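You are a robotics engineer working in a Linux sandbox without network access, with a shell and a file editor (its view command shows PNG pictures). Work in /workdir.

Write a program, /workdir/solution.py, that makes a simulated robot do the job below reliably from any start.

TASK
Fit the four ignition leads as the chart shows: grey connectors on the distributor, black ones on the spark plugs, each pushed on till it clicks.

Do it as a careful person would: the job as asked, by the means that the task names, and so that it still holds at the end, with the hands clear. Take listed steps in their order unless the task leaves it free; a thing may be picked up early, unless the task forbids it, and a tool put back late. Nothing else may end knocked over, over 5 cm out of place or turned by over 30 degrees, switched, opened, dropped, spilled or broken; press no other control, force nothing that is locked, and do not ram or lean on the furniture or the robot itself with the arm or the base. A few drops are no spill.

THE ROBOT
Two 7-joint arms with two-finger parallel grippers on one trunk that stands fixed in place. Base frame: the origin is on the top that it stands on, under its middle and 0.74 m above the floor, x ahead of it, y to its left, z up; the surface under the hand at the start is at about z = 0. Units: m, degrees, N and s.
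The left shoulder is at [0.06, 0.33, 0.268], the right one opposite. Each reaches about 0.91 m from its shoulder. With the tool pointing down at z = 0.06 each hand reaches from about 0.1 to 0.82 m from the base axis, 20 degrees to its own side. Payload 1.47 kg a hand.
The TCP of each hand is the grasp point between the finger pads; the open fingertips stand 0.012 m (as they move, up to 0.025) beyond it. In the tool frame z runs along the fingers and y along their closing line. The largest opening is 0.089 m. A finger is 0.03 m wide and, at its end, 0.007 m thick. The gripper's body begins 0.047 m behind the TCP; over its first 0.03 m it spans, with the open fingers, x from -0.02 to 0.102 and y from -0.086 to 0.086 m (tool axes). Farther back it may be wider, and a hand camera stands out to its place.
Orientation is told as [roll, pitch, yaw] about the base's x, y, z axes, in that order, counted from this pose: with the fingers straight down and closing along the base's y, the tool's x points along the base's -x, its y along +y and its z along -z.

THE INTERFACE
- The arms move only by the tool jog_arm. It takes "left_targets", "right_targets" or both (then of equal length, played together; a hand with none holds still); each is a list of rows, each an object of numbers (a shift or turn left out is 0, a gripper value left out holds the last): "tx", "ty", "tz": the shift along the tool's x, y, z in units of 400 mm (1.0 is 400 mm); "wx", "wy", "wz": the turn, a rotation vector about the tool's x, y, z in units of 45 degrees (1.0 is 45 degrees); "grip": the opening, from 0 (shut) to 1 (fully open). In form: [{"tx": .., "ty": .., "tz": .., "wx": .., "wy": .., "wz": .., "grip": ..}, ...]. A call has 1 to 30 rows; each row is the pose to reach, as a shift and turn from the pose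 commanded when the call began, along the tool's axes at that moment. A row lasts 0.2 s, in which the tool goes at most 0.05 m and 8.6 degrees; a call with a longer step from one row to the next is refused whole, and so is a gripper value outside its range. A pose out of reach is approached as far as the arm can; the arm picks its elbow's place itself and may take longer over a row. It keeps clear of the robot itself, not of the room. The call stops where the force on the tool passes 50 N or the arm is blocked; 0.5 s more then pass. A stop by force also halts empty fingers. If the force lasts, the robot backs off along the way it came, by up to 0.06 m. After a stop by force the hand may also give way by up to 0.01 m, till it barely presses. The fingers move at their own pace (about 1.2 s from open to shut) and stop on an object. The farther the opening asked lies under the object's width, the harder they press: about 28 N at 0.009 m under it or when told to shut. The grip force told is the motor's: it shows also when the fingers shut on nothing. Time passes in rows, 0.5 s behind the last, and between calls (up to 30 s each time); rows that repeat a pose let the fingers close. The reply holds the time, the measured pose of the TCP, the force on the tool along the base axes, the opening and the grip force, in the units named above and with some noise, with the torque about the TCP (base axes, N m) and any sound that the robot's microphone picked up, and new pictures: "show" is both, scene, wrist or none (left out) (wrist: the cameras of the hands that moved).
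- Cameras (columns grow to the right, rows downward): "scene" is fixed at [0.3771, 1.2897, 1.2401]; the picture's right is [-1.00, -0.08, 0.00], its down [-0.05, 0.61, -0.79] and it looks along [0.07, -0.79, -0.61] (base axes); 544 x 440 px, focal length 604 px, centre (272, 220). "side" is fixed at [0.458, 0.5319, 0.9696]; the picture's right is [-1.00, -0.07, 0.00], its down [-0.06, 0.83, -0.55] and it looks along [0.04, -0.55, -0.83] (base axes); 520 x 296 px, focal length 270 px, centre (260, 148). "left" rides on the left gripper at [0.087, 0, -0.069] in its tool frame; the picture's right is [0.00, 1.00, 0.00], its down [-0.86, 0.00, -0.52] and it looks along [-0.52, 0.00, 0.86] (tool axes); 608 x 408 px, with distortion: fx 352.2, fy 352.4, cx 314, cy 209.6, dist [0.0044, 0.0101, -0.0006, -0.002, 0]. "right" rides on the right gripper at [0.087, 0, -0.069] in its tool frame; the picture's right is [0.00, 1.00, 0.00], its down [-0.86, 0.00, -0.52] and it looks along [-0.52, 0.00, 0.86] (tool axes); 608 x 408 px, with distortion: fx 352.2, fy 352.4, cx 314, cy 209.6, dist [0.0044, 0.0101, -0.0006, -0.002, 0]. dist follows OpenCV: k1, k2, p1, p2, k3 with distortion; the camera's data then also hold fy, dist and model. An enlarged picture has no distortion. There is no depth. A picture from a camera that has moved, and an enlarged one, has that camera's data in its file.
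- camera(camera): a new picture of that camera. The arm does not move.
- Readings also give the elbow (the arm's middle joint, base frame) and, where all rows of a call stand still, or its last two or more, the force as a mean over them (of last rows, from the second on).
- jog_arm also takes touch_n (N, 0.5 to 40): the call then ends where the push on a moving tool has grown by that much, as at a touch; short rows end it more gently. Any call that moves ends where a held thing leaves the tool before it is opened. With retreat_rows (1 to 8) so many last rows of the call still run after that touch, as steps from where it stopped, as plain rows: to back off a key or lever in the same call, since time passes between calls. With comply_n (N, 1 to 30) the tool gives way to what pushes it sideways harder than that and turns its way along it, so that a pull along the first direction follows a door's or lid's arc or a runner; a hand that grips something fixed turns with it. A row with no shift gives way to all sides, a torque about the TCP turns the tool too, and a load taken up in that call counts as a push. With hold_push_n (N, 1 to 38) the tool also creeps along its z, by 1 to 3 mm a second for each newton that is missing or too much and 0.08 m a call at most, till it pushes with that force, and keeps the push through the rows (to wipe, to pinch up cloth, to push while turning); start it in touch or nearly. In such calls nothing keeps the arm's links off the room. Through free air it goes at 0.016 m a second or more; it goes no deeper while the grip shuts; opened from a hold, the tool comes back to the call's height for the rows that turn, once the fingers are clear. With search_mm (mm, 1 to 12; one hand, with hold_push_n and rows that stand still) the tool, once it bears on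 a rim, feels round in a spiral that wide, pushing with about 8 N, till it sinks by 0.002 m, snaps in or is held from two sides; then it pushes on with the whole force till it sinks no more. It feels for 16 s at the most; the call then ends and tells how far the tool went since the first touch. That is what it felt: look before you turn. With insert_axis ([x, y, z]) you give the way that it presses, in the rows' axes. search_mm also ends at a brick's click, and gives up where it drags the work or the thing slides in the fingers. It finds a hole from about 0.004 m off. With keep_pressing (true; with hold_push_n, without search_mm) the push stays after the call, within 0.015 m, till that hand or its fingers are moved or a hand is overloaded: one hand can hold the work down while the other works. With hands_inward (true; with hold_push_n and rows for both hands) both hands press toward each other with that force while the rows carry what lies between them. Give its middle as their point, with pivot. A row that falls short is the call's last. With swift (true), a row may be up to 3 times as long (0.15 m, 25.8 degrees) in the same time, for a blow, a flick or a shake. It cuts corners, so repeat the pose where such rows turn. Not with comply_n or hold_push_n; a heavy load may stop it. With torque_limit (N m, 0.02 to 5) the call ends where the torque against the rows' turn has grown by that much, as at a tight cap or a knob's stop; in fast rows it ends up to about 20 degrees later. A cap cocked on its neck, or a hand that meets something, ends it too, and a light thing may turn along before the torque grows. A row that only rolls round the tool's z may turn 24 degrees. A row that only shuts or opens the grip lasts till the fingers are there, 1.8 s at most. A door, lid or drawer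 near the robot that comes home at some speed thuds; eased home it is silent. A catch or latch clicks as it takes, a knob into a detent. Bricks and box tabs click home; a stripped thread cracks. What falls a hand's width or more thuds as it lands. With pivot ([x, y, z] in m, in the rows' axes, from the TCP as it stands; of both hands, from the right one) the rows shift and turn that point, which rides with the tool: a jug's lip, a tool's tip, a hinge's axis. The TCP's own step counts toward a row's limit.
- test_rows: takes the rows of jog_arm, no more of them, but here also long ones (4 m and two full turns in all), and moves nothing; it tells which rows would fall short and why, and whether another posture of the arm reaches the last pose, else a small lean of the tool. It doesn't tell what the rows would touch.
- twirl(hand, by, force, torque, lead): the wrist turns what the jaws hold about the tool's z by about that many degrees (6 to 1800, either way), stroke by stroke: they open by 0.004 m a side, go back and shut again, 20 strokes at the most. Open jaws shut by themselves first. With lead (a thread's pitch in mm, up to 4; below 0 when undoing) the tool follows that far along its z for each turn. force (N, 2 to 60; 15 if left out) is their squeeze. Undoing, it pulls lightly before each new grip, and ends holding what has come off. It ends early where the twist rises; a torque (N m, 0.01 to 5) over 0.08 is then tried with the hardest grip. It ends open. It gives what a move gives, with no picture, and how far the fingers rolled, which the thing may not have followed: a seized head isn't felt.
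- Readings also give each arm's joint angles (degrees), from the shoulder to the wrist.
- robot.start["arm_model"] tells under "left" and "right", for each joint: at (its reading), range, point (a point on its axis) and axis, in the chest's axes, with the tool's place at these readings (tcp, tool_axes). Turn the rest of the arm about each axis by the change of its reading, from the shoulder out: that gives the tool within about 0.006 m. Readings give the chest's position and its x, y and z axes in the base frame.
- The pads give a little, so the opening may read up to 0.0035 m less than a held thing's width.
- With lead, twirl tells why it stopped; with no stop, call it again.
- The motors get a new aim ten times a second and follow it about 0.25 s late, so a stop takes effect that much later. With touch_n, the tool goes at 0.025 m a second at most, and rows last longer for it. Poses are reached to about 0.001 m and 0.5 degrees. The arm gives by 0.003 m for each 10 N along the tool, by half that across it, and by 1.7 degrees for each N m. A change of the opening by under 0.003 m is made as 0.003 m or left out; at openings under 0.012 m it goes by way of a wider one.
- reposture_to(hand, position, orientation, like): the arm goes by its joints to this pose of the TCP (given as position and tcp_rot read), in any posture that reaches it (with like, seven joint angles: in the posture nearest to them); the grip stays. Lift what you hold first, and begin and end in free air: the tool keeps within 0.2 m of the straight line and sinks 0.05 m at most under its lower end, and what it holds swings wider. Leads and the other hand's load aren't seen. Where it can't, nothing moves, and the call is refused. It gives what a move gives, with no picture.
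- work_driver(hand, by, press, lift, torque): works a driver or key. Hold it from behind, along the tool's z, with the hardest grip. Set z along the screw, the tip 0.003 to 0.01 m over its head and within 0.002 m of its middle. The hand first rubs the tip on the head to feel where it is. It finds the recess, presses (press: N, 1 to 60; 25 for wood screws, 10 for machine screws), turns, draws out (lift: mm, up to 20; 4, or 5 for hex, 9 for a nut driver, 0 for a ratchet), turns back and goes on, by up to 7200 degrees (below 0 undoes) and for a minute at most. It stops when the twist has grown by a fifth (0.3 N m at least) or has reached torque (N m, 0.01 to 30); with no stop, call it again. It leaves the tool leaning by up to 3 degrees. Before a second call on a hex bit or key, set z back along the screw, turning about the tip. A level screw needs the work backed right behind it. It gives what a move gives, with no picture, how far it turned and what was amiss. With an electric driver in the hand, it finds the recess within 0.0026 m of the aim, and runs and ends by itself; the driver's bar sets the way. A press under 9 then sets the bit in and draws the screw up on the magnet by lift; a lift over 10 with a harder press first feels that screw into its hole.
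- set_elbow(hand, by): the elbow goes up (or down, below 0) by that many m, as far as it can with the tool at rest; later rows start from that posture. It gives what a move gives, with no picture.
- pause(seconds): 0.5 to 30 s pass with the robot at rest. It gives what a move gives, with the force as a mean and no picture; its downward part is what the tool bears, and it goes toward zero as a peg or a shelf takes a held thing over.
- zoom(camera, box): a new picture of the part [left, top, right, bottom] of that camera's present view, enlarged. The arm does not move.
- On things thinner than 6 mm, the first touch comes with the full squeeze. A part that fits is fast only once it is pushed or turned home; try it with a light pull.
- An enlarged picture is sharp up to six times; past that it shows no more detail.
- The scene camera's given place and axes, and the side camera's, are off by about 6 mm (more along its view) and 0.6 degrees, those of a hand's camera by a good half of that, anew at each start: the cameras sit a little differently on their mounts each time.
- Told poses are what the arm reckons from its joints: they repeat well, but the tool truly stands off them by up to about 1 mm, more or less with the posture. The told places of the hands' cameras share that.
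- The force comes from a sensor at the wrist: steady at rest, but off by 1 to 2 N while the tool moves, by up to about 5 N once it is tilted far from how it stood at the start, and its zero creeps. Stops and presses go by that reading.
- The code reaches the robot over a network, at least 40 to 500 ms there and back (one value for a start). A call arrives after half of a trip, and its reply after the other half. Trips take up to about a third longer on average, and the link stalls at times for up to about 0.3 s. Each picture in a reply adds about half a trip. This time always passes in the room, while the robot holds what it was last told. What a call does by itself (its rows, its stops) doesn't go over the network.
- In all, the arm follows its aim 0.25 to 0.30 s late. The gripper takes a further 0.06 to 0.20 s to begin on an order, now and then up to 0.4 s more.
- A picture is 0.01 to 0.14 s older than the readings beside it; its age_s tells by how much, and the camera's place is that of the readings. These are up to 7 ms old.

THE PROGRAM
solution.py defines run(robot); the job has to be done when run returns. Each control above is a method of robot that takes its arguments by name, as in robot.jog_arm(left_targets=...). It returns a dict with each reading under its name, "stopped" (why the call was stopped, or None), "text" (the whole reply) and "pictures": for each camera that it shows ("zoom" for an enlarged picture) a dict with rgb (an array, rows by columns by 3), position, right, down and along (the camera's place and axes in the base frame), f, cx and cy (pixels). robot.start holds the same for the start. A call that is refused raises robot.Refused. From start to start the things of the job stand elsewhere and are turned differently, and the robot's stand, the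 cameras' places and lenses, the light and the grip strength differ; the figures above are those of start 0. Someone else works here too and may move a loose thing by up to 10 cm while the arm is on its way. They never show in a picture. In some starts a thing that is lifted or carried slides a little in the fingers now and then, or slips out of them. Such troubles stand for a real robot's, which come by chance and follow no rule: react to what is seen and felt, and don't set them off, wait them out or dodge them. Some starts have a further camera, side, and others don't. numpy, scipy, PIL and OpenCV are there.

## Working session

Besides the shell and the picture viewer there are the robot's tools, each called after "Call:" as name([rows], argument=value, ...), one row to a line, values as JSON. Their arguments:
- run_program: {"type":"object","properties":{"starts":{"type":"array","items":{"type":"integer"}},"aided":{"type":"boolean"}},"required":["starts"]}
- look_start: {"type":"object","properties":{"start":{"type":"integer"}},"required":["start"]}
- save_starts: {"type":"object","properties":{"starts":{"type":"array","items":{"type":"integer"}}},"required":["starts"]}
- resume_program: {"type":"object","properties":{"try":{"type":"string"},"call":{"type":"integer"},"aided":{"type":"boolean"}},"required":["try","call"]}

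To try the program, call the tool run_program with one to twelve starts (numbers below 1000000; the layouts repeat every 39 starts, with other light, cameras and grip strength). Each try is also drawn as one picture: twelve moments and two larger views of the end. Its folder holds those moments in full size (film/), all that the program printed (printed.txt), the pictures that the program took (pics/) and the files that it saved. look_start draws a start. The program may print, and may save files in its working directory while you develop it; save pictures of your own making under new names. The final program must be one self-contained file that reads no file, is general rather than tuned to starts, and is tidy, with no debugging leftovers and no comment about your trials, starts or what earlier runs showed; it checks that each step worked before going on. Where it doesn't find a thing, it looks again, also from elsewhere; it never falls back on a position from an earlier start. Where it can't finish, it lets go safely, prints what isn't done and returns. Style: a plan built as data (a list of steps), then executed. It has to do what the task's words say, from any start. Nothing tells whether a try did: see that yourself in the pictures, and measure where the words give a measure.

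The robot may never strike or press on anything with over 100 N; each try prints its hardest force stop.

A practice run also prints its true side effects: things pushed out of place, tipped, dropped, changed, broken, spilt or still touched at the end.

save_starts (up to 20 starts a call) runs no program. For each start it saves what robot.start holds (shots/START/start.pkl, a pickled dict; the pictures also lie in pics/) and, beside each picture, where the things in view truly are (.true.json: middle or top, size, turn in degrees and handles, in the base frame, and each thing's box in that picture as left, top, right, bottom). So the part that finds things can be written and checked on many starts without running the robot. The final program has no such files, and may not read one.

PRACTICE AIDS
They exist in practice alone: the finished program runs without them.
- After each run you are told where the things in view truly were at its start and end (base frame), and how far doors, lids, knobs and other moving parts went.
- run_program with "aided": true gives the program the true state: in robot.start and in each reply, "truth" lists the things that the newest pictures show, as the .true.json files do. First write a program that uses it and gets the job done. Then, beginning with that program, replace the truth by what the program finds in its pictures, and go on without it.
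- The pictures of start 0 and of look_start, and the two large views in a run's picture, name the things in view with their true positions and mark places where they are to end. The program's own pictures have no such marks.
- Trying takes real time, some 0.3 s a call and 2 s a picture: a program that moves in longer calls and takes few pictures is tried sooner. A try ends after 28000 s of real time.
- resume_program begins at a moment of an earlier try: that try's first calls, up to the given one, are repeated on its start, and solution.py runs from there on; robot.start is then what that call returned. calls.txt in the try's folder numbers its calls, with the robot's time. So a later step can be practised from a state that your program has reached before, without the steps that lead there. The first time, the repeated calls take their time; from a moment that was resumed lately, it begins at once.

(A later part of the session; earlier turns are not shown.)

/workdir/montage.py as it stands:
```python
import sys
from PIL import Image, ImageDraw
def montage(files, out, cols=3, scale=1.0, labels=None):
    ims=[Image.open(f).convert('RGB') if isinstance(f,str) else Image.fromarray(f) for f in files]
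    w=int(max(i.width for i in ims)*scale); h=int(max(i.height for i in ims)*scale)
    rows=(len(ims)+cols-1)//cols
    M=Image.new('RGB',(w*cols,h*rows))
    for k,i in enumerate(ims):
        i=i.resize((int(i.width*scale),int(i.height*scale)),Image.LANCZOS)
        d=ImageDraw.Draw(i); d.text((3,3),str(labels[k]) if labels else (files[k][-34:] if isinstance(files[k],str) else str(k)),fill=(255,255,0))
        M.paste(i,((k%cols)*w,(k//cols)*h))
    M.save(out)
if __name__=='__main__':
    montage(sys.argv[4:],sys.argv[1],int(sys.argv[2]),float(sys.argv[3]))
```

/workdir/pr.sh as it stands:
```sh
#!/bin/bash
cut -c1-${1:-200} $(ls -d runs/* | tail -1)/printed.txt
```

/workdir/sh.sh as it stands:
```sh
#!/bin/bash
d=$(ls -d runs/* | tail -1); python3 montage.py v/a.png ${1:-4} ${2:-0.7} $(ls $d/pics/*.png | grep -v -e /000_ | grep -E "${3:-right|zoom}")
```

View /workdir/v/a.png

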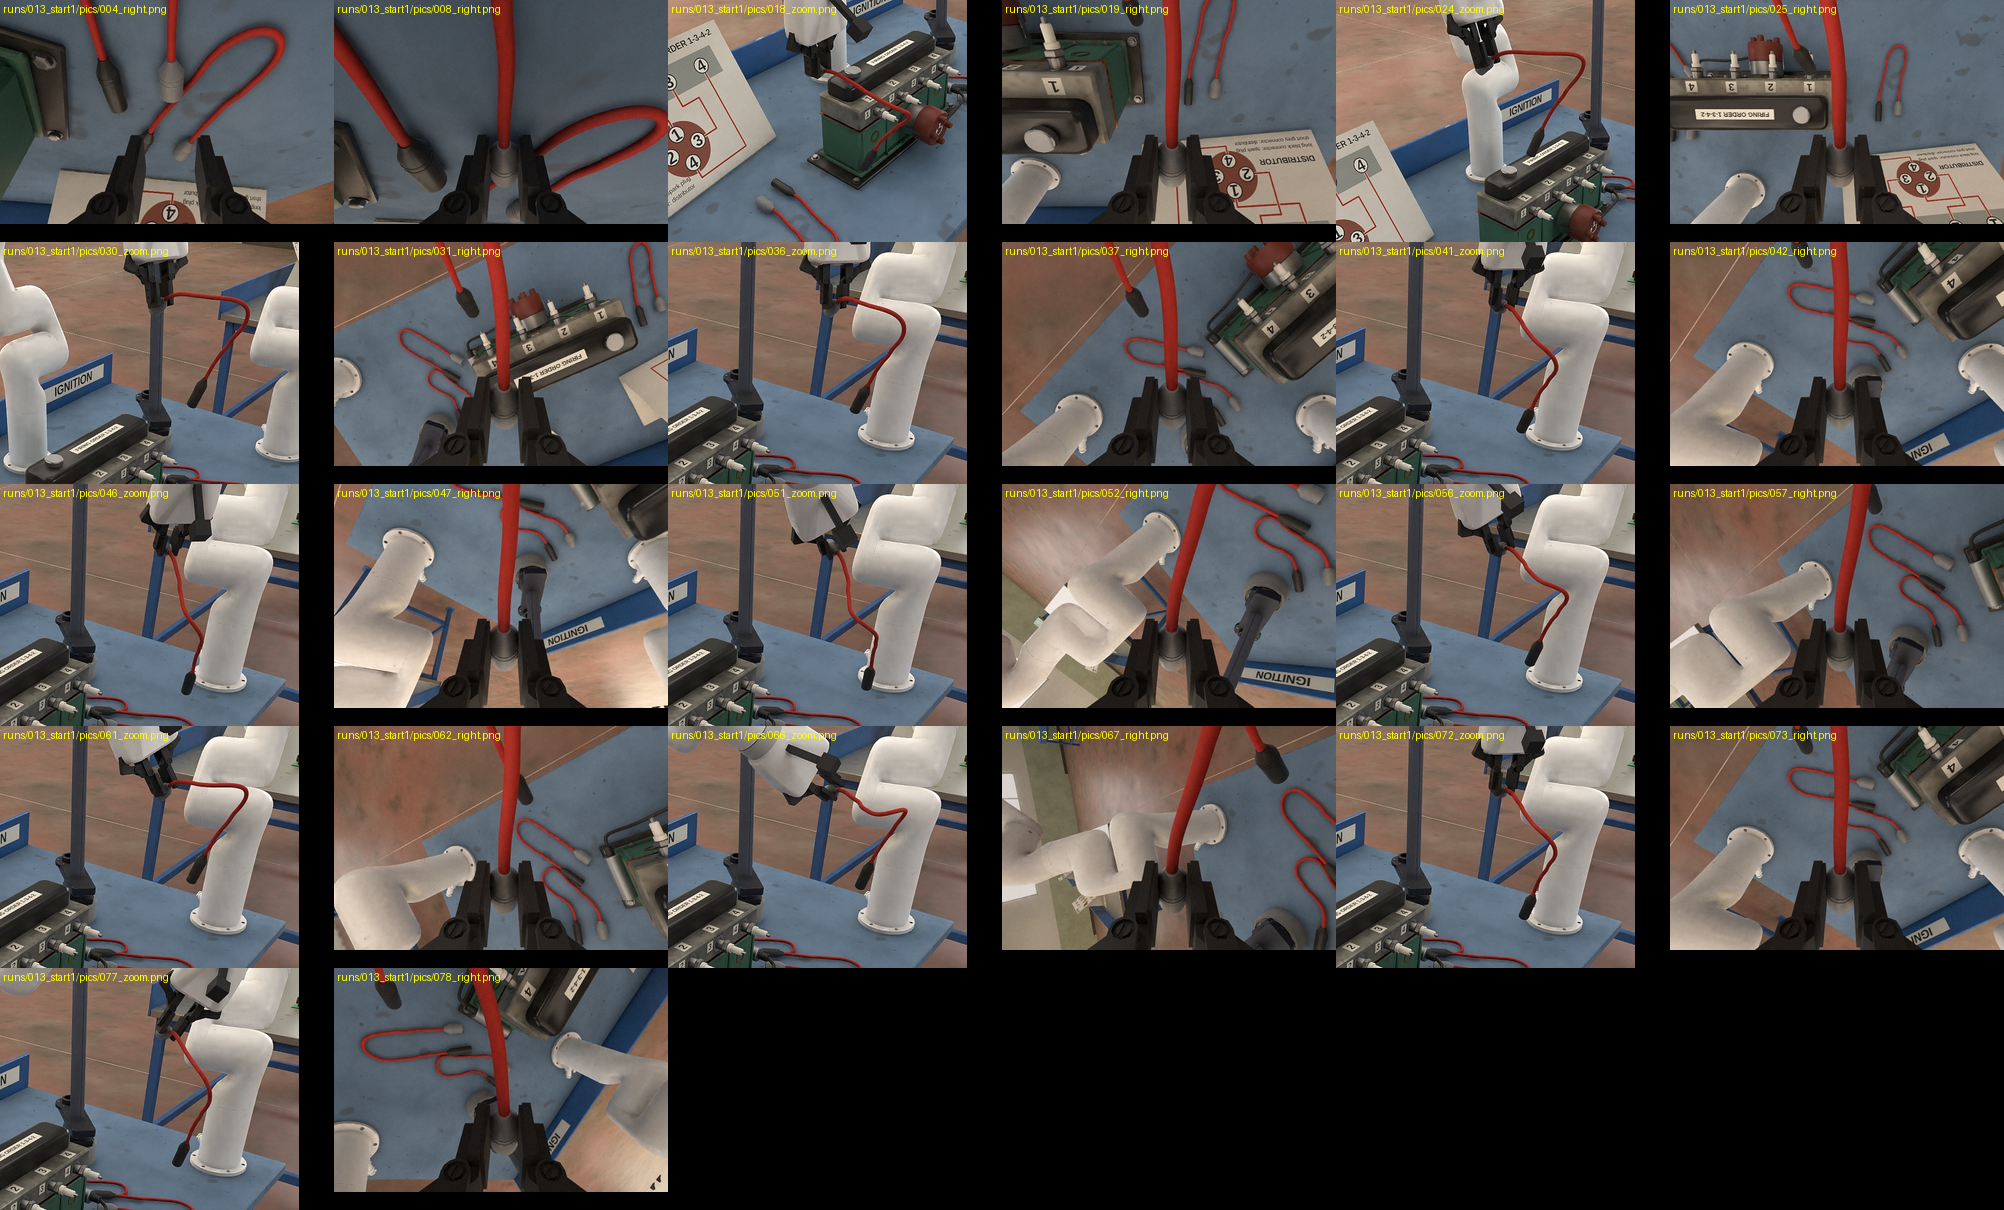

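```bash
cd /workdir
mkdir -p parts; cat > parts/10_base.py <<'EOF'
import cv2
import numpy as np
from scipy.optimize import least_squares
from scipy.spatial.transform import Rotation

UP = np.array([0.0, 0.0, 1.0])
FULL_OPENING = 0.089


class Trouble(Exception):
    """A step did not work; the message says what was seen or felt."""


# ---------------------------------------------------------------- geometry

def unit(v):
    return v / np.linalg.norm(v, axis=-1, keepdims=True)


def level(heading):
    """The horizontal unit vector with this heading in degrees."""
    return np.array([np.cos(np.radians(heading)), np.sin(np.radians(heading)), 0.0])


def turn(axis, degrees):
    return Rotation.from_rotvec(unit(np.asarray(axis, float)) * degrees, degrees=True).as_matrix()


def turn_between(a, b):
    """The rotation vector, in degrees, that takes the axes a to the axes b."""
    return Rotation.from_matrix(b @ a.T).as_rotvec(degrees=True)


def tool_axes(axis, roll=0.0, tilt=0.0, side=UP):
    """Tool axes for jaws that close across `axis`, with the hand on the given side of it.

    `roll` swings the hand round the axis and `tilt` leans it towards where the axis points.
    """
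    z = -unit(side - axis * (side @ axis))
    return turn(axis, roll) @ np.column_stack([axis, np.cross(z, axis), z]) @ turn([0, 1, 0], -tilt)


# ---------------------------------------------------------------- the robot

class Rig:
    """Moves the two hands by absolute poses and keeps the newest readings."""

    def __init__(self, robot):
        self.robot = robot
        self.reply = robot.start
        self.aim = {hand: self.pose(hand) for hand in ("left", "right")}

    def pose(self, hand):
        angles = Rotation.from_euler("xyz", self.reply[hand + "_tcp_rot"], degrees=True)
        return np.array(self.reply[hand + "_position"]), angles.as_matrix() @ np.diag([-1.0, 1.0, -1.0])

    def force(self, hand):
        return np.array(self.reply[hand + "_wrist_force"])

    def width(self, hand):
        return self.reply[hand + "_gripper_width"]

    def rows(self, hand, poses):
        origin, axes = self.aim[hand]
        rows = []
        for place, towards in poses:
            values = np.r_[axes.T @ (place - origin) / 0.4, axes.T @ turn_between(axes, towards) / 45]
            rows.append(dict(zip(("tx", "ty", "tz", "wx", "wy", "wz"), map(float, values))))
        return rows

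    def move(self, routes, step=0.035, swing=7.0, settle=0, **options):
        """Takes each hand along its list of poses, leg by leg together. False if it was stopped."""
        paths = {hand: [self.aim[hand]] for hand in routes}
        for leg in zip(*routes.values()):
            ways = [(paths[hand][-1], place - paths[hand][-1][0], turn_between(paths[hand][-1][1], axes))
                    for hand, (place, axes) in zip(routes, leg)]
            count = int(max(max(np.linalg.norm(shift) / step, np.linalg.norm(spin) / swing)
                            for _, shift, spin in ways)) + 1
            for hand, ((place, axes), shift, spin) in zip(routes, ways):
                paths[hand] += [(place + shift * part, Rotation.from_rotvec(spin * part, degrees=True).as_matrix() @ axes)
                                for part in np.arange(1, count + 1) / count]
        paths = {hand: path[1:] + path[-1:] * settle for hand, path in paths.items()}
        for first in range(0, len(next(iter(paths.values()))), 24):
            parts = {hand: path[first:first + 24] for hand, path in paths.items()}
            targets = {hand + "_targets": self.rows(hand, part) for hand, part in parts.items()}
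            self.reply = self.robot.jog_arm(**targets, **options)
            cut_short = bool(self.reply["stopped"]) or "short by" in self.reply["text"]
            for hand, part in parts.items():
                off = np.linalg.norm(self.pose(hand)[0] - part[-1][0])
                self.aim[hand] = self.pose(hand) if self.reply["stopped"] or (cut_short and off > 0.003) else part[-1]
            if cut_short:
                print('   CUT', self.reply['stopped'], [l for l in self.reply['text'].split('\n') if 'short by' in l], [self.reply[h+'_joint angles'] for h in routes])
            if self.reply["stopped"]:
                return False
        return True

    def go(self, hand, *route, **options):
        return self.move({hand: route}, **options)

    def shift(self, hand, by, **options):
        place, axes = self.aim[hand]
        return self.go(hand, (place + by, axes), **options)

    def grip(self, hand, width):
        self.reply = self.robot.jog_arm(**{hand + "_targets": [{"grip": width / FULL_OPENING}]})
        return self.width(hand)
EOF
cat > e9.py <<'EOF'
np.set_printoptions(precision=3,suppress=True,linewidth=160)
class Eng:
    def __init__(s,O,head):
        s.O=np.array([*O,0.]); s.head=head; s.n=level(head); s.u=level(head+90)
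    def __call__(s,n,u,z): return s.O+n*s.n+u*s.u+z*UP
    def inv(s,p): d=np.array(p)-s.O; return np.array([d@s.n,d@s.u,d[2]])
TOW={1:(0,0,.103),3:(0,.028,.075),4:(0,0,.047),2:(0,-.028,.075)}
PLUG={1:(-.04,-.12,.15),2:(-.04,-.04,.15),3:(-.04,.04,.15),4:(-.04,.12,.15)}
def taxis(t): return level(t['yaw']-90)*np.sin(np.radians(t['tilt']))+UP*np.cos(np.radians(t['tilt']))
class Job:
    def __init__(s,robot):
        s.robot=robot; s.g=Rig(robot); s.E=Eng((0.4695,-0.0955),44.6); s.hold={}
    def truth(s,cam,kind,near):
        T=s.robot.camera(camera=cam)['truth']
        t=min((t for t in T if kind in t['name'] and 'conn' in t['name']),key=lambda t:np.linalg.norm(t['centre']-np.array(near)))
        return np.array(t['centre']),taxis(t)
    def q(s,tag): print(tag,'L',s.g.reply['left_joint angles'],'R',s.g.reply['right_joint angles'],'t',s.g.reply['clock'])
    def zoomat(s,P,half,cam='scene'):
        c=s.robot.start['pictures'][cam]
        d=np.array(P)-c['position']; z=d@c['along']
        u=c['cx']+c['f']*(d@c['right'])/z; v=c['cy']+c['f']*(d@c['down'])/z; r=half*c['f']/z
        H,W=c['rgb'].shape[:2]
        return s.robot.zoom(camera=cam,box=[int(round(b)) for b in [max(0,u-r*W/H),max(0,v-r),min(W,u+r*W/H),min(H,v+r)]])
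    def carry(s,h,c,axis,roll=0):
        rp,ra=s.hold[h]
        R=tool_axes(axis,roll)@tool_axes(ra,side=np.array([0,0,-1.])).T
        return np.array(c)-R@rp,R
    def measure(s,h,kind):
        p,R=s.g.pose(h); c,a=s.truth(h,kind,p+R@[0,0,0.0175])
        if a@R[:,0]<0: a=-a
        s.hold[h]=(R.T@(c-p),R.T@a); print('  in hand',h,s.hold[h][0]*1000,np.degrees(np.arctan2(-s.hold[h][1][2],s.hold[h][1][0])),s.g.width(h))
    def homes(s):
        E=s.E
        return {'left':(np.array([0.42,0.36,0.33]),tool_axes(level(0))),'right':(E(-0.05,-0.25,0.33),tool_axes(E.n))}
    def pick(s,near,roll=0):
        g=s.g; h='right'
        g.grip(h,0.034)
        g.go(h,(np.array([*near[:2],0.3]),tool_axes(s.E.n,roll)))
        c,a=s.truth(h,'grey',near)
        if a@s.E.n<0: a=-a
        R=tool_axes(a,roll,20); p=c-R[:,2]*0.0175+a*0.004
        low=min((p+R@np.array([x,y,0.025]))[2] for x in(-.015,.015) for y in(-.022,.022)); p=p+UP*max(0,0.0008-low)
        g.go(h,(p+0.08*UP,R)); g.go(h,(p+0.01*UP,R),step=0.015); g.go(h,(p,R),step=0.003,touch_n=5)
        print('grip',g.grip(h,0)); s.measure(h,'grey'); s.q('picked')
        g.go(h,s.carry(h,c+0.1*UP,a,roll),step=0.015)
    def handover(s):
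        g,E=s.g,s.E; h='right'
        up=lambda head,pitch: level(head)*np.cos(np.radians(pitch))+UP*np.sin(np.radians(pitch))
        here=E.inv(g.aim[h][0]); e=-10; H=E(0,0.27,0.22)-0.076*level(e)-0.05*level(e+90)+0.183*UP
        if here[1]<0:
            g.go(h,s.carry(h,E(-0.1,-0.3,0.3),up(E.head,30)),s.carry(h,E(-0.15,-0.24,0.43),up(E.head,40)),s.carry(h,E(-0.17,0.15,0.44),up(20,40)),step=0.02)
        else: g.go(h,s.carry(h,E(-0.1,0.28,0.33),up(30,30)),step=0.02)
        g.go(h,s.carry(h,H,up(e,20)),step=0.02,settle=5); s.q('holder')
        F=E(0,0.27,0.22); side=level(e+90); a0=unit(up(e-50,65))
        R=tool_axes(a0,0,20,side); g.grip('left',0.045)
        g.go('left',(F-R[:,2]*0.13,R)); s.q('view')
        c,a=s.truth('left','black',F)
        if a[2]<0: a=-a
        print('  free',(c-F)*1000,a)
        R=tool_axes(a,0,20,side); p=c-R[:,2]*0.0175+a*0.008
        g.go('left',(p-R[:,2]*0.06,R)); s.robot.camera(camera='left'); s.zoomat(F+0.08*UP,0.25)
        g.go('left',(p,R),step=0.015); print('grip',g.grip('left',0)); s.q('taken'); s.measure('left','black'); s.zoomat(F+0.08*UP,0.25)
        g.move({'right':[s.carry('right',E(-0.02,0.10,0.34),up(25,10),15),s.carry('right',E(0.03,0.05,0.27),E.n,10)],
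                'left':[s.carry('left',E(0.0,0.27,0.25),up(20,35),-45),s.carry('left',E(0.03,0.23,0.27),E.n,-20)]},step=0.02,swing=5)
        s.q('pair'); s.zoomat(E(0.05,0.1,0.2),0.25)
    def push(s,h,tip,half,roll):
        g,E=s.g,s.E
        T=E(*tip)+E.n*half
        g.go(h,s.carry(h,T+0.004*E.n,E.n,roll),step=0.01,settle=2)
        p0,Rw=g.aim[h]; c=p0-0.004*E.n; R=Rw; log=[]; F0=g.force(h)
        for k in range(30):
            g.go(h,(c,R),settle=2); r=g.reply; F=g.force(h)-F0; fn=F@E.n; p,Rm=g.pose(h)
            log.append(f"{(p0-p)@E.n*1000:.1f}:{fn:.0f},{F@E.u:.0f},{F[2]:.0f}")
            if 'snap' in r['text'] or r['stopped'] or fn>42: break
            c=c-E.n*(0.003 if fn<12 else 0.002)+(F-fn*E.n)*0.0002
            R=Rotation.from_rotvec(0.7*turn_between(Rm,Rw),degrees=True).as_matrix()@R
        print('  PUSH',F0,' '.join(log),'SNAP' if 'snap' in r['text'] else 'none',r['stopped']); s.q('  pushed')
        g.go(h,g.pose(h)); s.zoomat(E(0.05,0.0,0.12),0.18); s.robot.camera(camera=h)
        g.grip(h,0.028)
        print('  retreat',g.shift(h,-g.aim[h][1][:,2]*0.04,step=0.01,touch_n=5),g.shift(h,UP*(0.28-g.aim[h][0][2]),step=0.02,touch_n=5))
    def fit(s,k):
        g,E=s.g,s.E
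        s.measure('right','grey'); s.measure('left','black')
        n,u,z=TOW[k]; roll={2:12,1:0,3:0,4:0}[k]
        g.move({'right':[s.carry('right',E(0.04,u,0.25),E.n,roll),s.carry('right',E(0.04,u,z),E.n,roll)],
                'left':[s.carry('left',E(0.04,u+0.18,0.27),E.n,-20),s.carry('left',E(0.06,u+0.18,0.22),E.n,-20)]},step=0.015)
        s.push('right',TOW[k],0.02,roll)
        g.go('right',s.homes()['right'])
        n,u,z=PLUG[k]; roll={4:0,3:0,2:-15,1:-30}[k]
        s.measure('left','black')
        g.go('left',s.carry('left',E(0.04,u,0.23),E.n,roll),s.carry('left',E(0.01,u,z),E.n,roll),step=0.015)
        s.push('left',PLUG[k],0.03,roll)
        g.go('left',(E(0.05,0.2,0.33),tool_axes(level(20))),s.homes()['left'])
        s.zoomat(E(0.05,0.0,0.1),0.18)
        for t in s.robot.camera(camera='scene')['truth']:
            d=E.inv(t['centre'])
            if 'conn' in t['name'] and abs(d[1])<0.2: print('      ',t['name'],d,t['yaw']-90-45,t['tilt'])
def run(robot):
    j=Job(robot); g=j.g; H=j.homes()
    g.move({'left':[(np.array([0.42,0.36,0.36]),tool_axes(level(-90))),H['left']],'right':[(j.E(-0.05,-0.25,0.36),tool_axes(level(110))),H['right']]})
    j.q('home')
    for k,near,roll in ((4,[0.625,-0.351,0.01],0),(3,[0.59,-0.474,0.01],0),(2,[0.242,0.017,0.01],-5),(1,[0.1,-0.091,0.01],0)):
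        print('==== lead',k)
        j.pick(near,roll); j.handover(); j.fit(k)
EOF
cat parts/10_base.py e9.py > solution.py
```

```text
(no output)
```

Call:
run_program(starts=[1], aided=true)

```text
start 1: the program ran to its end; ended at 493 s after 315 calls; force stops 0; side effects: none; picture: runs/014_start1/film.png
truly, at the start (base frame, m): red ignition lead middle [0.649, -0.391, 0.005]; short grey connector middle [0.59, -0.474, 0.01], turned 135.0 degrees; long black connector middle [0.544, -0.441, 0.009], turned 135.0 degrees; red ignition lead middle [0.64, -0.248, 0.005]; short grey connector middle [0.625, -0.351, 0.01], turned 156.0 degrees; long black connector middle [0.569, -0.338, 0.009], turned 156.0 degrees; red ignition lead middle [0.235, 0.121, 0.005]; short grey connector middle [0.242, 0.017, 0.01], turned 168.0 degrees; long black connector middle [0.186, 0.018, 0.009], turned 168.0 degrees; red ignition lead middle [0.141, 0.01, 0.005]
truly, at the end (base frame, m): red ignition lead middle [0.507, -0.008, 0.115]; short grey connector middle [0.455, -0.071, 0.075], turned 135.0 degrees; long black connector middle [0.416, -0.093, 0.15], turned 135.0 degrees; red ignition lead middle [0.478, 0.014, 0.096]; short grey connector middle [0.474, -0.091, 0.047], turned 135.0 degrees; long black connector middle [0.359, -0.037, 0.15], turned 135.0 degrees; red ignition lead middle [0.563, -0.073, 0.128]; short grey connector middle [0.495, -0.111, 0.075], turned 134.0 degrees; long black connector middle [0.472, -0.15, 0.15], turned 135.0 degrees; red ignition lead middle [0.574, -0.087, 0.136]; short grey connector middle [0.475, -0.091, 0.103], turned 134.0 degrees; long black connector middle [0.529, -0.207, 0.15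], turned 135.0 degrees
, 90.0, -61.7] t 362.5
  retreat True True
       short grey connector [0.007 0.028 0.075] 0.0 90
       long black connector [-0.036  0.039  0.15 ] 0.0 90
       short grey connector [0.006 0.    0.047] 0.0 90
       long black connector [-0.038  0.119  0.15 ] 0.0 90
       short grey connector [ 0.007 -0.028  0.075] 0.0 89
       long black connector [-0.036 -0.041  0.15 ] 0.0 90
==== lead 1
grip 0.0179
  in hand right [-2.18   0.113 21.617] 19.800000000000008 0.0179
picked L [-2.0, -22.9, -2.4, 122.8, -0.7, 80.0, -3.8] R [164.4, 97.8, -94.4, 152.0, 82.2, 117.4, -22.7] t 388.2
holder L [-2.0, -22.9, -2.4, 122.8, -0.7, 80.0, -3.8] R [138.2, 57.7, -127.8, 89.6, 51.3, 121.3, 35.8] t 396.9
view L [30.8, -29.3, -33.0, 140.0, 33.7, 86.7, -96.9] R [138.2, 57.7, -127.8, 89.6, 51.4, 121.2, 35.8] t 401.9
  free [-21.919  23.253  -1.   ] [ 0.17  -0.217  0.961]
grip 0.016
taken L [31.5, -38.9, -28.7, 161.8, 45.0, 70.8, -105.4] R [138.2, 57.7, -127.8, 89.6, 51.3, 121.2, 35.8] t 406.7
  in hand left [-6.555 -0.185 20.214] 20.022009228883856 0.016
pair L [-9.6, -38.9, 26.5, 142.1, 46.1, 73.9, 41.3] R [75.5, 41.7, -70.4, 71.0, 36.4, 113.6, -34.5] t 414.4
  in hand right [-2.157 -0.146 21.691] 19.469805121993563 0.0179
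  in hand left [-6.684  0.071 20.641] 22.64367681518606 0.016
  PUSH [-0.4  0.5  0.4] 4.1:0,0,0 6.2:2,-1,-0 6.5:7,-2,-1 8.7:11,-4,-3 11.7:10,-2,-3 13.3:14,-1,-3 13.5:18,-1,-2 13.9:21,-2,-4 17.7:16,-1,-1 SNAP None
  pushed L [-11.6, -20.8, 31.0, 137.9, 46.4, 62.2, 35.2] R [85.5, 51.7, -72.3, 97.3, 38.5, 86.4, -40.9] t 431.8
  retreat True True
  in hand left [-7.162 -0.185 20.259] 22.617395697718177 0.016
  PUSH [-1.5 -0.4 -0.5] 3.3:0,-0,0 6.8:0,-1,0 9.2:0,-0,0 12.4:0,-0,0 15.1:1,-1,-0 15.7:4,-0,0 16.2:6,-0,0 16.5:7,0,1 17.0:9,1,0 23.1:7,-0,-1 23.2:9,0,-0 23.5:12,3,1 24.0:14,0,-1 24.3:16,2,1 24.4:17,2,-0 24.7:19,1,-0 24.9:19,-0,-0 25.2:21,0,-1 25.3:23,3,1 30.4:20,-0,-0 SNAP None
  pushed L [16.9, 37.6, 32.9, 94.3, 13.5, 26.3, 67.5] R [55.9, 33.8, -77.6, 80.6, 33.1, 90.9, -63.1] t 478.6
  retreat True True
       short grey connector [0.007 0.028 0.075] 0.0 90
       long black connector [-0.036  0.039  0.15 ] 0.0 90
       short grey connector [0.006 0.    0.047] 0.0 90
       long black connector [-0.038  0.119  0.15 ] 0.0 90
       short grey connector [ 0.007 -0.029  0.075] -1.0 89
       long black connector [-0.036 -0.041  0.15 ] 0.0 90
       short grey connector [ 0.007 -0.001  0.103] -1.0 90
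       long black connector [-0.036 -0.121  0.15 ] 0.0 90
```

```bash
cd /workdir; cp solution.py e9_full.py; ./pr.sh 330 | head -90; ./sh.sh 6 0.6 'zoom'
```

```text
home L [-28.9, -24.5, 19.4, 122.4, 7.7, 81.0, -12.4] R [53.7, 29.8, -71.6, 80.8, 28.3, 89.0, -60.3] t 6.6
==== lead 4
grip 0.0179
  in hand right [-2.903 -0.03  22.146] 20.099644028894545 0.0179
picked L [-28.8, -24.4, 19.2, 122.3, 7.9, 81.0, -12.6] R [45.9, 57.8, -54.6, 91.4, 29.9, 61.8, -79.0] t 17.3
holder L [-28.8, -24.4, 19.2, 122.3, 7.9, 81.0, -12.6] R [138.1, 57.3, -127.7, 89.6, 51.6, 121.2, 36.4] t 33.2
view L [-0.3, -23.8, -7.0, 138.6, 41.9, 95.2, -105.8] R [138.1, 57.3, -127.7, 89.6, 51.6, 121.2, 36.4] t 38.8
  free [0.081 0.253 2.   ] [ 0.211 -0.366  0.906]
grip 0.0156
taken L [4.7, -27.1, 4.6, 151.3, 53.9, 80.8, -105.2] R [138.1, 57.3, -127.7, 89.6, 51.6, 121.2, 36.4] t 43.9
  in hand left [-7.559 -0.422 20.06 ] 27.00621524054212 0.0156
pair L [-24.7, -37.9, 34.2, 139.2, 53.0, 84.6, 36.2] R [74.4, 42.4, -69.9, 69.6, 36.6, 114.5, -34.0] t 51.6
  in hand right [-3.119 -1.007 21.867] 20.163121113002557 0.0179
  in hand left [-7.401  0.201 20.39 ] 37.79991499792532 0.016
  PUSH [-0.5  0.7  0.7] 3.8:-0,-0,-0 6.2:2,1,1 7.6:8,-1,-2 10.9:6,0,-0 11.6:10,-1,-2 12.2:15,-2,-4 13.0:18,-2,-3 13.5:22,-2,-5 13.5:25,-2,-3 13.7:27,-1,-3 17.6:24,-0,-1 SNAP None
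  pushed L [-26.6, -10.6, 39.3, 131.5, 50.4, 74.3, 22.7] R [83.3, 56.2, -67.7, 98.6, 42.4, 81.5, -42.3] t 72.4
  retreat True True
  in hand left [-8.028  0.504 20.293] 36.45204002971569 0.016
  PUSH [-0.8 -1.1 -0.8] 4.4:1,-0,0 7.1:0,0,0 9.7:0,0,-0 13.1:1,-0,0 14.4:3,-1,0 16.8:4,-2,0 17.8:7,-0,-0 18.4:10,1,0 23.2:7,-1,0 24.4:9,-1,-0 24.8:13,2,-0 25.1:15,1,-1 25.3:17,0,-2 25.6:19,2,1 26.3:22,1,0 26.4:24,1,-0 26.7:27,2,-1 27.0:29,3,0 31.7:24,-2,-4 SNAP None
  pushed L [-14.3, 15.2, 50.9, 121.1, 28.8, 58.5, 63.7] R [55.8, 34.8, -78.5, 80.2, 34.0, 91.5, -63.6] t 117.3
  retreat True True
       short grey connector [0.006 0.    0.047] 0.0 90
       long black connector [-0.038  0.119  0.15 ] 0.0 90
==== lead 3
grip 0.0179
  in hand right [-2.076  0.25  21.791] 19.800000000000004 0.0179
picked L [-22.1, -23.4, 13.9, 122.3, 5.7, 80.6, -10.1] R [37.1, 61.9, -61.6, 92.7, 38.3, 66.7, -77.2] t 142.9
holder L [-22.0, -23.4, 13.9, 122.3, 5.7, 80.6, -10.1] R [138.3, 57.5, -127.5, 89.5, 51.3, 121.2, 36.0] t 158.3
view L [6.4, -24.4, -12.7, 138.9, 40.5, 93.4, -104.3] R [138.3, 57.5, -127.5, 89.5, 51.3, 121.2, 36.0] t 164.1
  free [ -2.919 -10.747  11.   ] [ 0.298 -0.382  0.875]
grip 0.016
taken L [13.6, -23.9, -2.0, 148.3, 51.9, 81.0, -98.4] R [138.3, 57.5, -127.5, 89.5, 51.3, 121.2, 36.0] t 169.1
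  in hand left [-7.365 -0.029 20.822] 23.295855979152652 0.016
pair L [-19.8, -39.5, 31.9, 140.5, 51.0, 80.6, 39.7] R [75.0, 41.8, -70.1, 70.4, 36.5, 113.9, -34.7] t 176.7
  in hand right [-2.522 -0.447 21.685] 19.50419570127634 0.0179
  in hand left [-7.529 -0.275 21.044] 44.42103086367028 0.016
  PUSH [-0.6  0.4  0.5] 4.3:-0,-0,-0 6.3:2,0,-0 7.1:9,-2,-4 11.2:5,-1,-2 11.8:11,-2,-2 13.1:15,-2,-3 13.4:18,-3,-4 13.6:21,-1,-2 17.7:17,-1,-0 SNAP None
  pushed L [-19.8, -9.2, 28.2, 133.1, 49.7, 80.1, 13.5] R [88.4, 52.5, -70.1, 100.2, 40.4, 83.1, -39.0] t 194.6
  retreat True True
  in hand left [-7.303 -0.07  21.655] 41.86154840437609 0.016
  PUSH [-1.  -0.8 -0.4] 3.7:-0,-0,0 6.3:0,0,-0 9.4:-0,-0,0 12.5:0,-0,-0 14.2:2,-1,-1 16.8:3,-1,-0 17.5:7,1,0 18.2:9,0,0 18.5:11,2,0 24.5:8,-2,-1 24.6:11,2,1 24.9:14,2,1 25.2:16,-0,-2 25.4:19,2,1 25.7:20,2,0 26.0:22,0,-0 26.2:24,1,-0 26.5:25,1,-0 26.6:26,0,-0 26.8:30,2,0 32.3:25,-0,-0 SNAP None
  pushed L [3.3, 30.5, 35.9, 100.8, 26.9, 64.0, 66.9] R [55.4, 34.4, -77.7, 79.9, 33.5, 91.6, -63.5] t 241.8
  retreat True True
       short grey connector [0.007 0.028 0.075] 0.0 90
       long black connector [-0.036  0.039  0.15 ] 0.0 90
       short grey connector [0.006 0.    0.047] 0.0 90
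       long black connector [-0.038  0.119  0.15 ] 0.0 90
==== lead 2
grip 0.0183
  in hand right [-1.632 -0.92  23.772] 19.80159891478825 0.0183
picked L [-9.0, -22.7, 3.4, 122.4, 1.3, 80.3, -6.2] R [131.9, 48.8, -69.2, 123.2, 39.7, 64.8, -40.1] t 267.1
holder L [-9.0, -22.7, 3.4, 122.4, 1.3, 80.3, -6.2] R [142.7, 53.1, -125.5, 90.2, 47.1, 117.2, 38.3] t 275.4
view L [22.0, -26.8, -25.9, 139.4, 36.5, 89.4, -100.0] R [142.7, 53.1, -125.5, 90.2, 47.1, 117.2, 38.3] t 280.4
  free [0.081 1.253 4.   ] [ 0.23  -0.354  0.906]
grip 0.0156
taken L [27.5, -27.7, -16.6, 152.0, 47.9, 74.1, -99.9] R [142.7, 53.1, -125.5, 90.2, 47.1, 117.2, 38.3] t 285.7
  in hand left [-7.06  -0.14  21.996] 25.310621158519783 0.0156
pair L [-8.4, -34.6, 23.1, 140.6, 46.3, 76.4, 42.5] R [73.1, 39.1, -65.1, 70.3, 33.1, 112.6, -33.3] t 293.4
  in hand right [-2.216 -1.045 24.279] 19.629203182432537 0.0183
  in hand left [-6.37  -0.441 21.645] 37.45183210231191 0.016
  PUSH [-0.5  0.2  0.4] 4.0:0,0,0 6.7:2,-0,-0 6.9:9,-1,-3 7.3:14,-2,-3 11.5:9,0,-1 12.2:15,-2,-3 12.4:16,-1,-2 12.7:19,-1,-4 13.9:24,-2,-3 14.1:25,-1,-2 17.6:22,0,0 SNAP None
  pushed L [-7.7, -4.7, 24.1, 127.7, 47.3, 69.4, 26.7] R [68.2, 50.1, -60.2, 90.9, 39.6, 89.6, -48.0] t 314.2
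  retreat True True
  in hand left [-6.513  0.492 22.139] 36.08766887541694 0.016
  PUSH [-0.9 -1.  -0.6] 3.3:-0,-0,-0 6.8:0,0,-0 9.5:-0,0,0 11.8:1,-1,-1 13.3:3,-1,-1 16.0:4,-2,-2 16.4:6,-1,-1 17.2:8,1,-0 17.8:10,1,-0 23.5:7,-0,-1 23.5:10,-0,-1 23.6:13,1,1 24.1:15,1,-0 24.4:16,1,1 24.6:18,0,-1 24.6:19,1,1 25.5:21,1,-1 25.8:23,2,0 26.0:24,-0,-1 26.0:26,3,1 26.1:28,3,-0 31.2:24,-0,-1 SNAP None
  pushed L [13.0, 32.7, 29.5, 96.0, 29.7, 50.2, 58.3] R [54.7, 31.8, -74.5, 80.5, 30.5, 90.0, -61.7] t 362.5
  retreat True True
       short grey connector [0.007 0.028 0.075] 0.0 90
       long black connector [-0.036  0.039  0.15 ] 0.0 90
       short grey connector [0.006 0.    0.047] 0.0 90
       long black connector [-0.038  0.119  0.15 ] 0.0 90
       short grey connector [ 0.007 -0.028  0.075] 0.0 89
       long black connector [-0.036 -0.041  0.15 ] 0.0 90
==== lead 1
grip 0.0179
  in hand right [-2.18   0.113 21.617] 19.800000000000008 0.0179
picked L [-2.0, -22.9, -2.4, 122.8, -0.7, 80.0, -3.8] R [164.4, 97.8, -94.4, 152.0, 82.2, 117.4, -22.7] t 388.2
holder L [-2.0, -22.9, -2.4, 122.8, -0.7, 80.0, -3.8] R [138.2, 57.7, -127.8, 89.6, 51.3, 121.3, 35.8] t 396.9
view L [30.8, -29.3, -33.0, 140.0, 33.7, 86.7, -96.9] R [138.2, 57.7, -127.8, 89.6, 51.4, 121.2, 35.8] t 401.9
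  free [-21.919  23.253  -1.   ] [ 0.17  -0.217  0.961]
grip 0.016
taken L [31.5, -38.9, -28.7, 161.8, 45.0, 70.8, -105.4] R [138.2, 57.7, -127.8, 89.6, 51.3, 121.2, 35.8] t 406.7
  in hand left [-6.555 -0.185 20.214] 20.022009228883856 0.016
pair L [-9.6, -38.9, 26.5, 142.1, 46.1, 73.9, 41.3] R [75.5, 41.7, -70.4, 71.0, 36.4, 113.6, -34.5] t 414.4
  in hand right [-2.157 -0.146 21.691] 19.469805121993563 0.0179
  in hand left [-6.684  0.071 20.641] 22.64367681518606 0.016
  PUSH [-0.4  0.5  0.4] 4.1:0,0,0 6.2:2,-1,-0 6.5:7,-2,-1 8.7:11,-4,-3 11.7:10,-2,-3 13.3:14,-1,-3 13.5:18,-1,-2 13.9:21,-2,-4 17.7:16,-1,-1 SNAP None
  pushed L [-11.6, -20.8, 31.0, 137.9, 46.4, 62.2, 35.2] R [85.5, 51.7, -72.3, 97.3, 38.5, 86.4, -40.9] t 431.8
  retreat True True
  in hand left [-7.162 -0.185 20.259] 22.617395697718177 0.016
```

View /workdir/v/a.png

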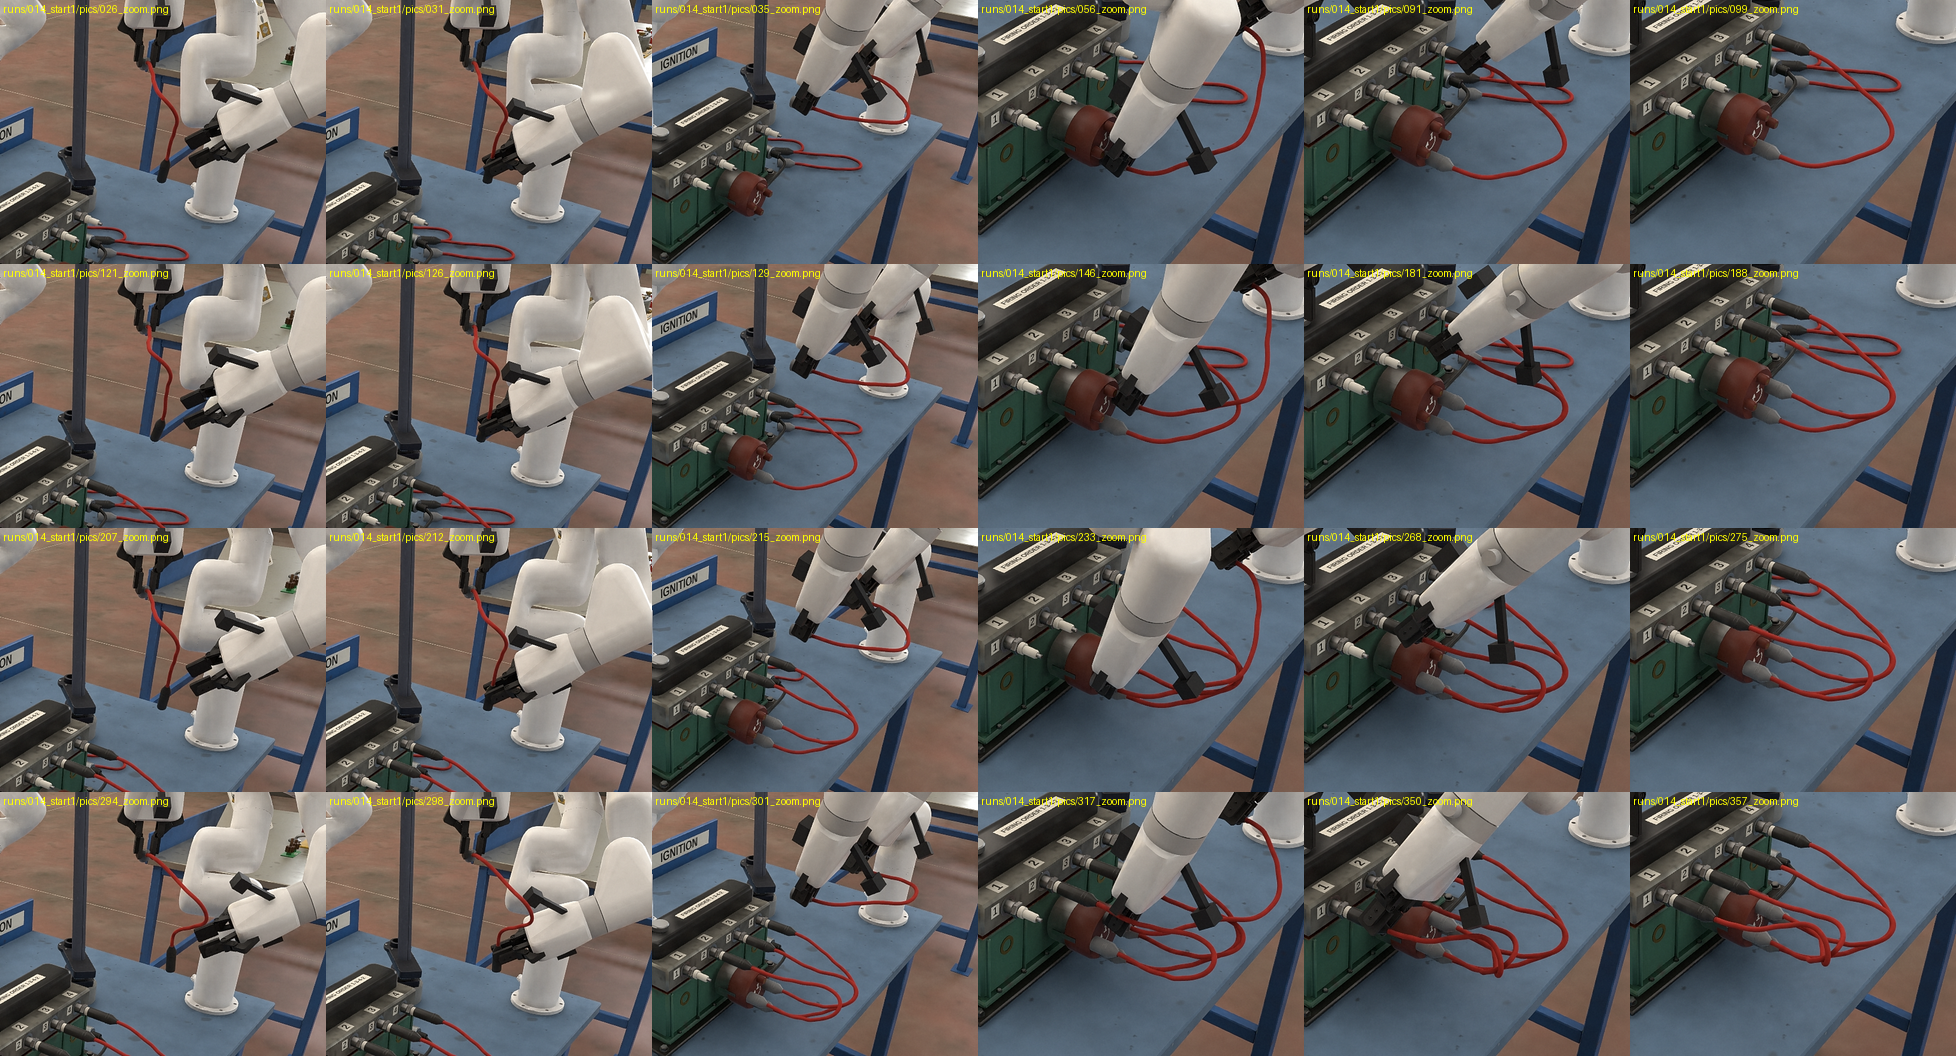

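```bash
cd /workdir
./sh.sh 5 0.65 'left|right'; ls runs/002_start1/pics runs/004_start1/pics runs/005_start1/pics | grep png | tr '\n' ' '
```

```text
000_left.png 000_right.png 000_scene.png 000_side.png 000_left.png 000_right.png 000_scene.png 000_side.png 001_zoom.png 002_zoom.png 003_zoom.png 004_zoom.png 005_zoom.png 006_zoom.png 007_zoom.png 000_left.png 000_right.png 000_scene.png 000_side.png 004_left.png 005_left.png 006_left.png 008_left.png 009_left.png 010_left.png 012_zoom.png 013_left.png 014_left.png 016_left.png 017_left.png 018_left.png 020_zoom.png 021_zoom.png 023_zoom.png 
```

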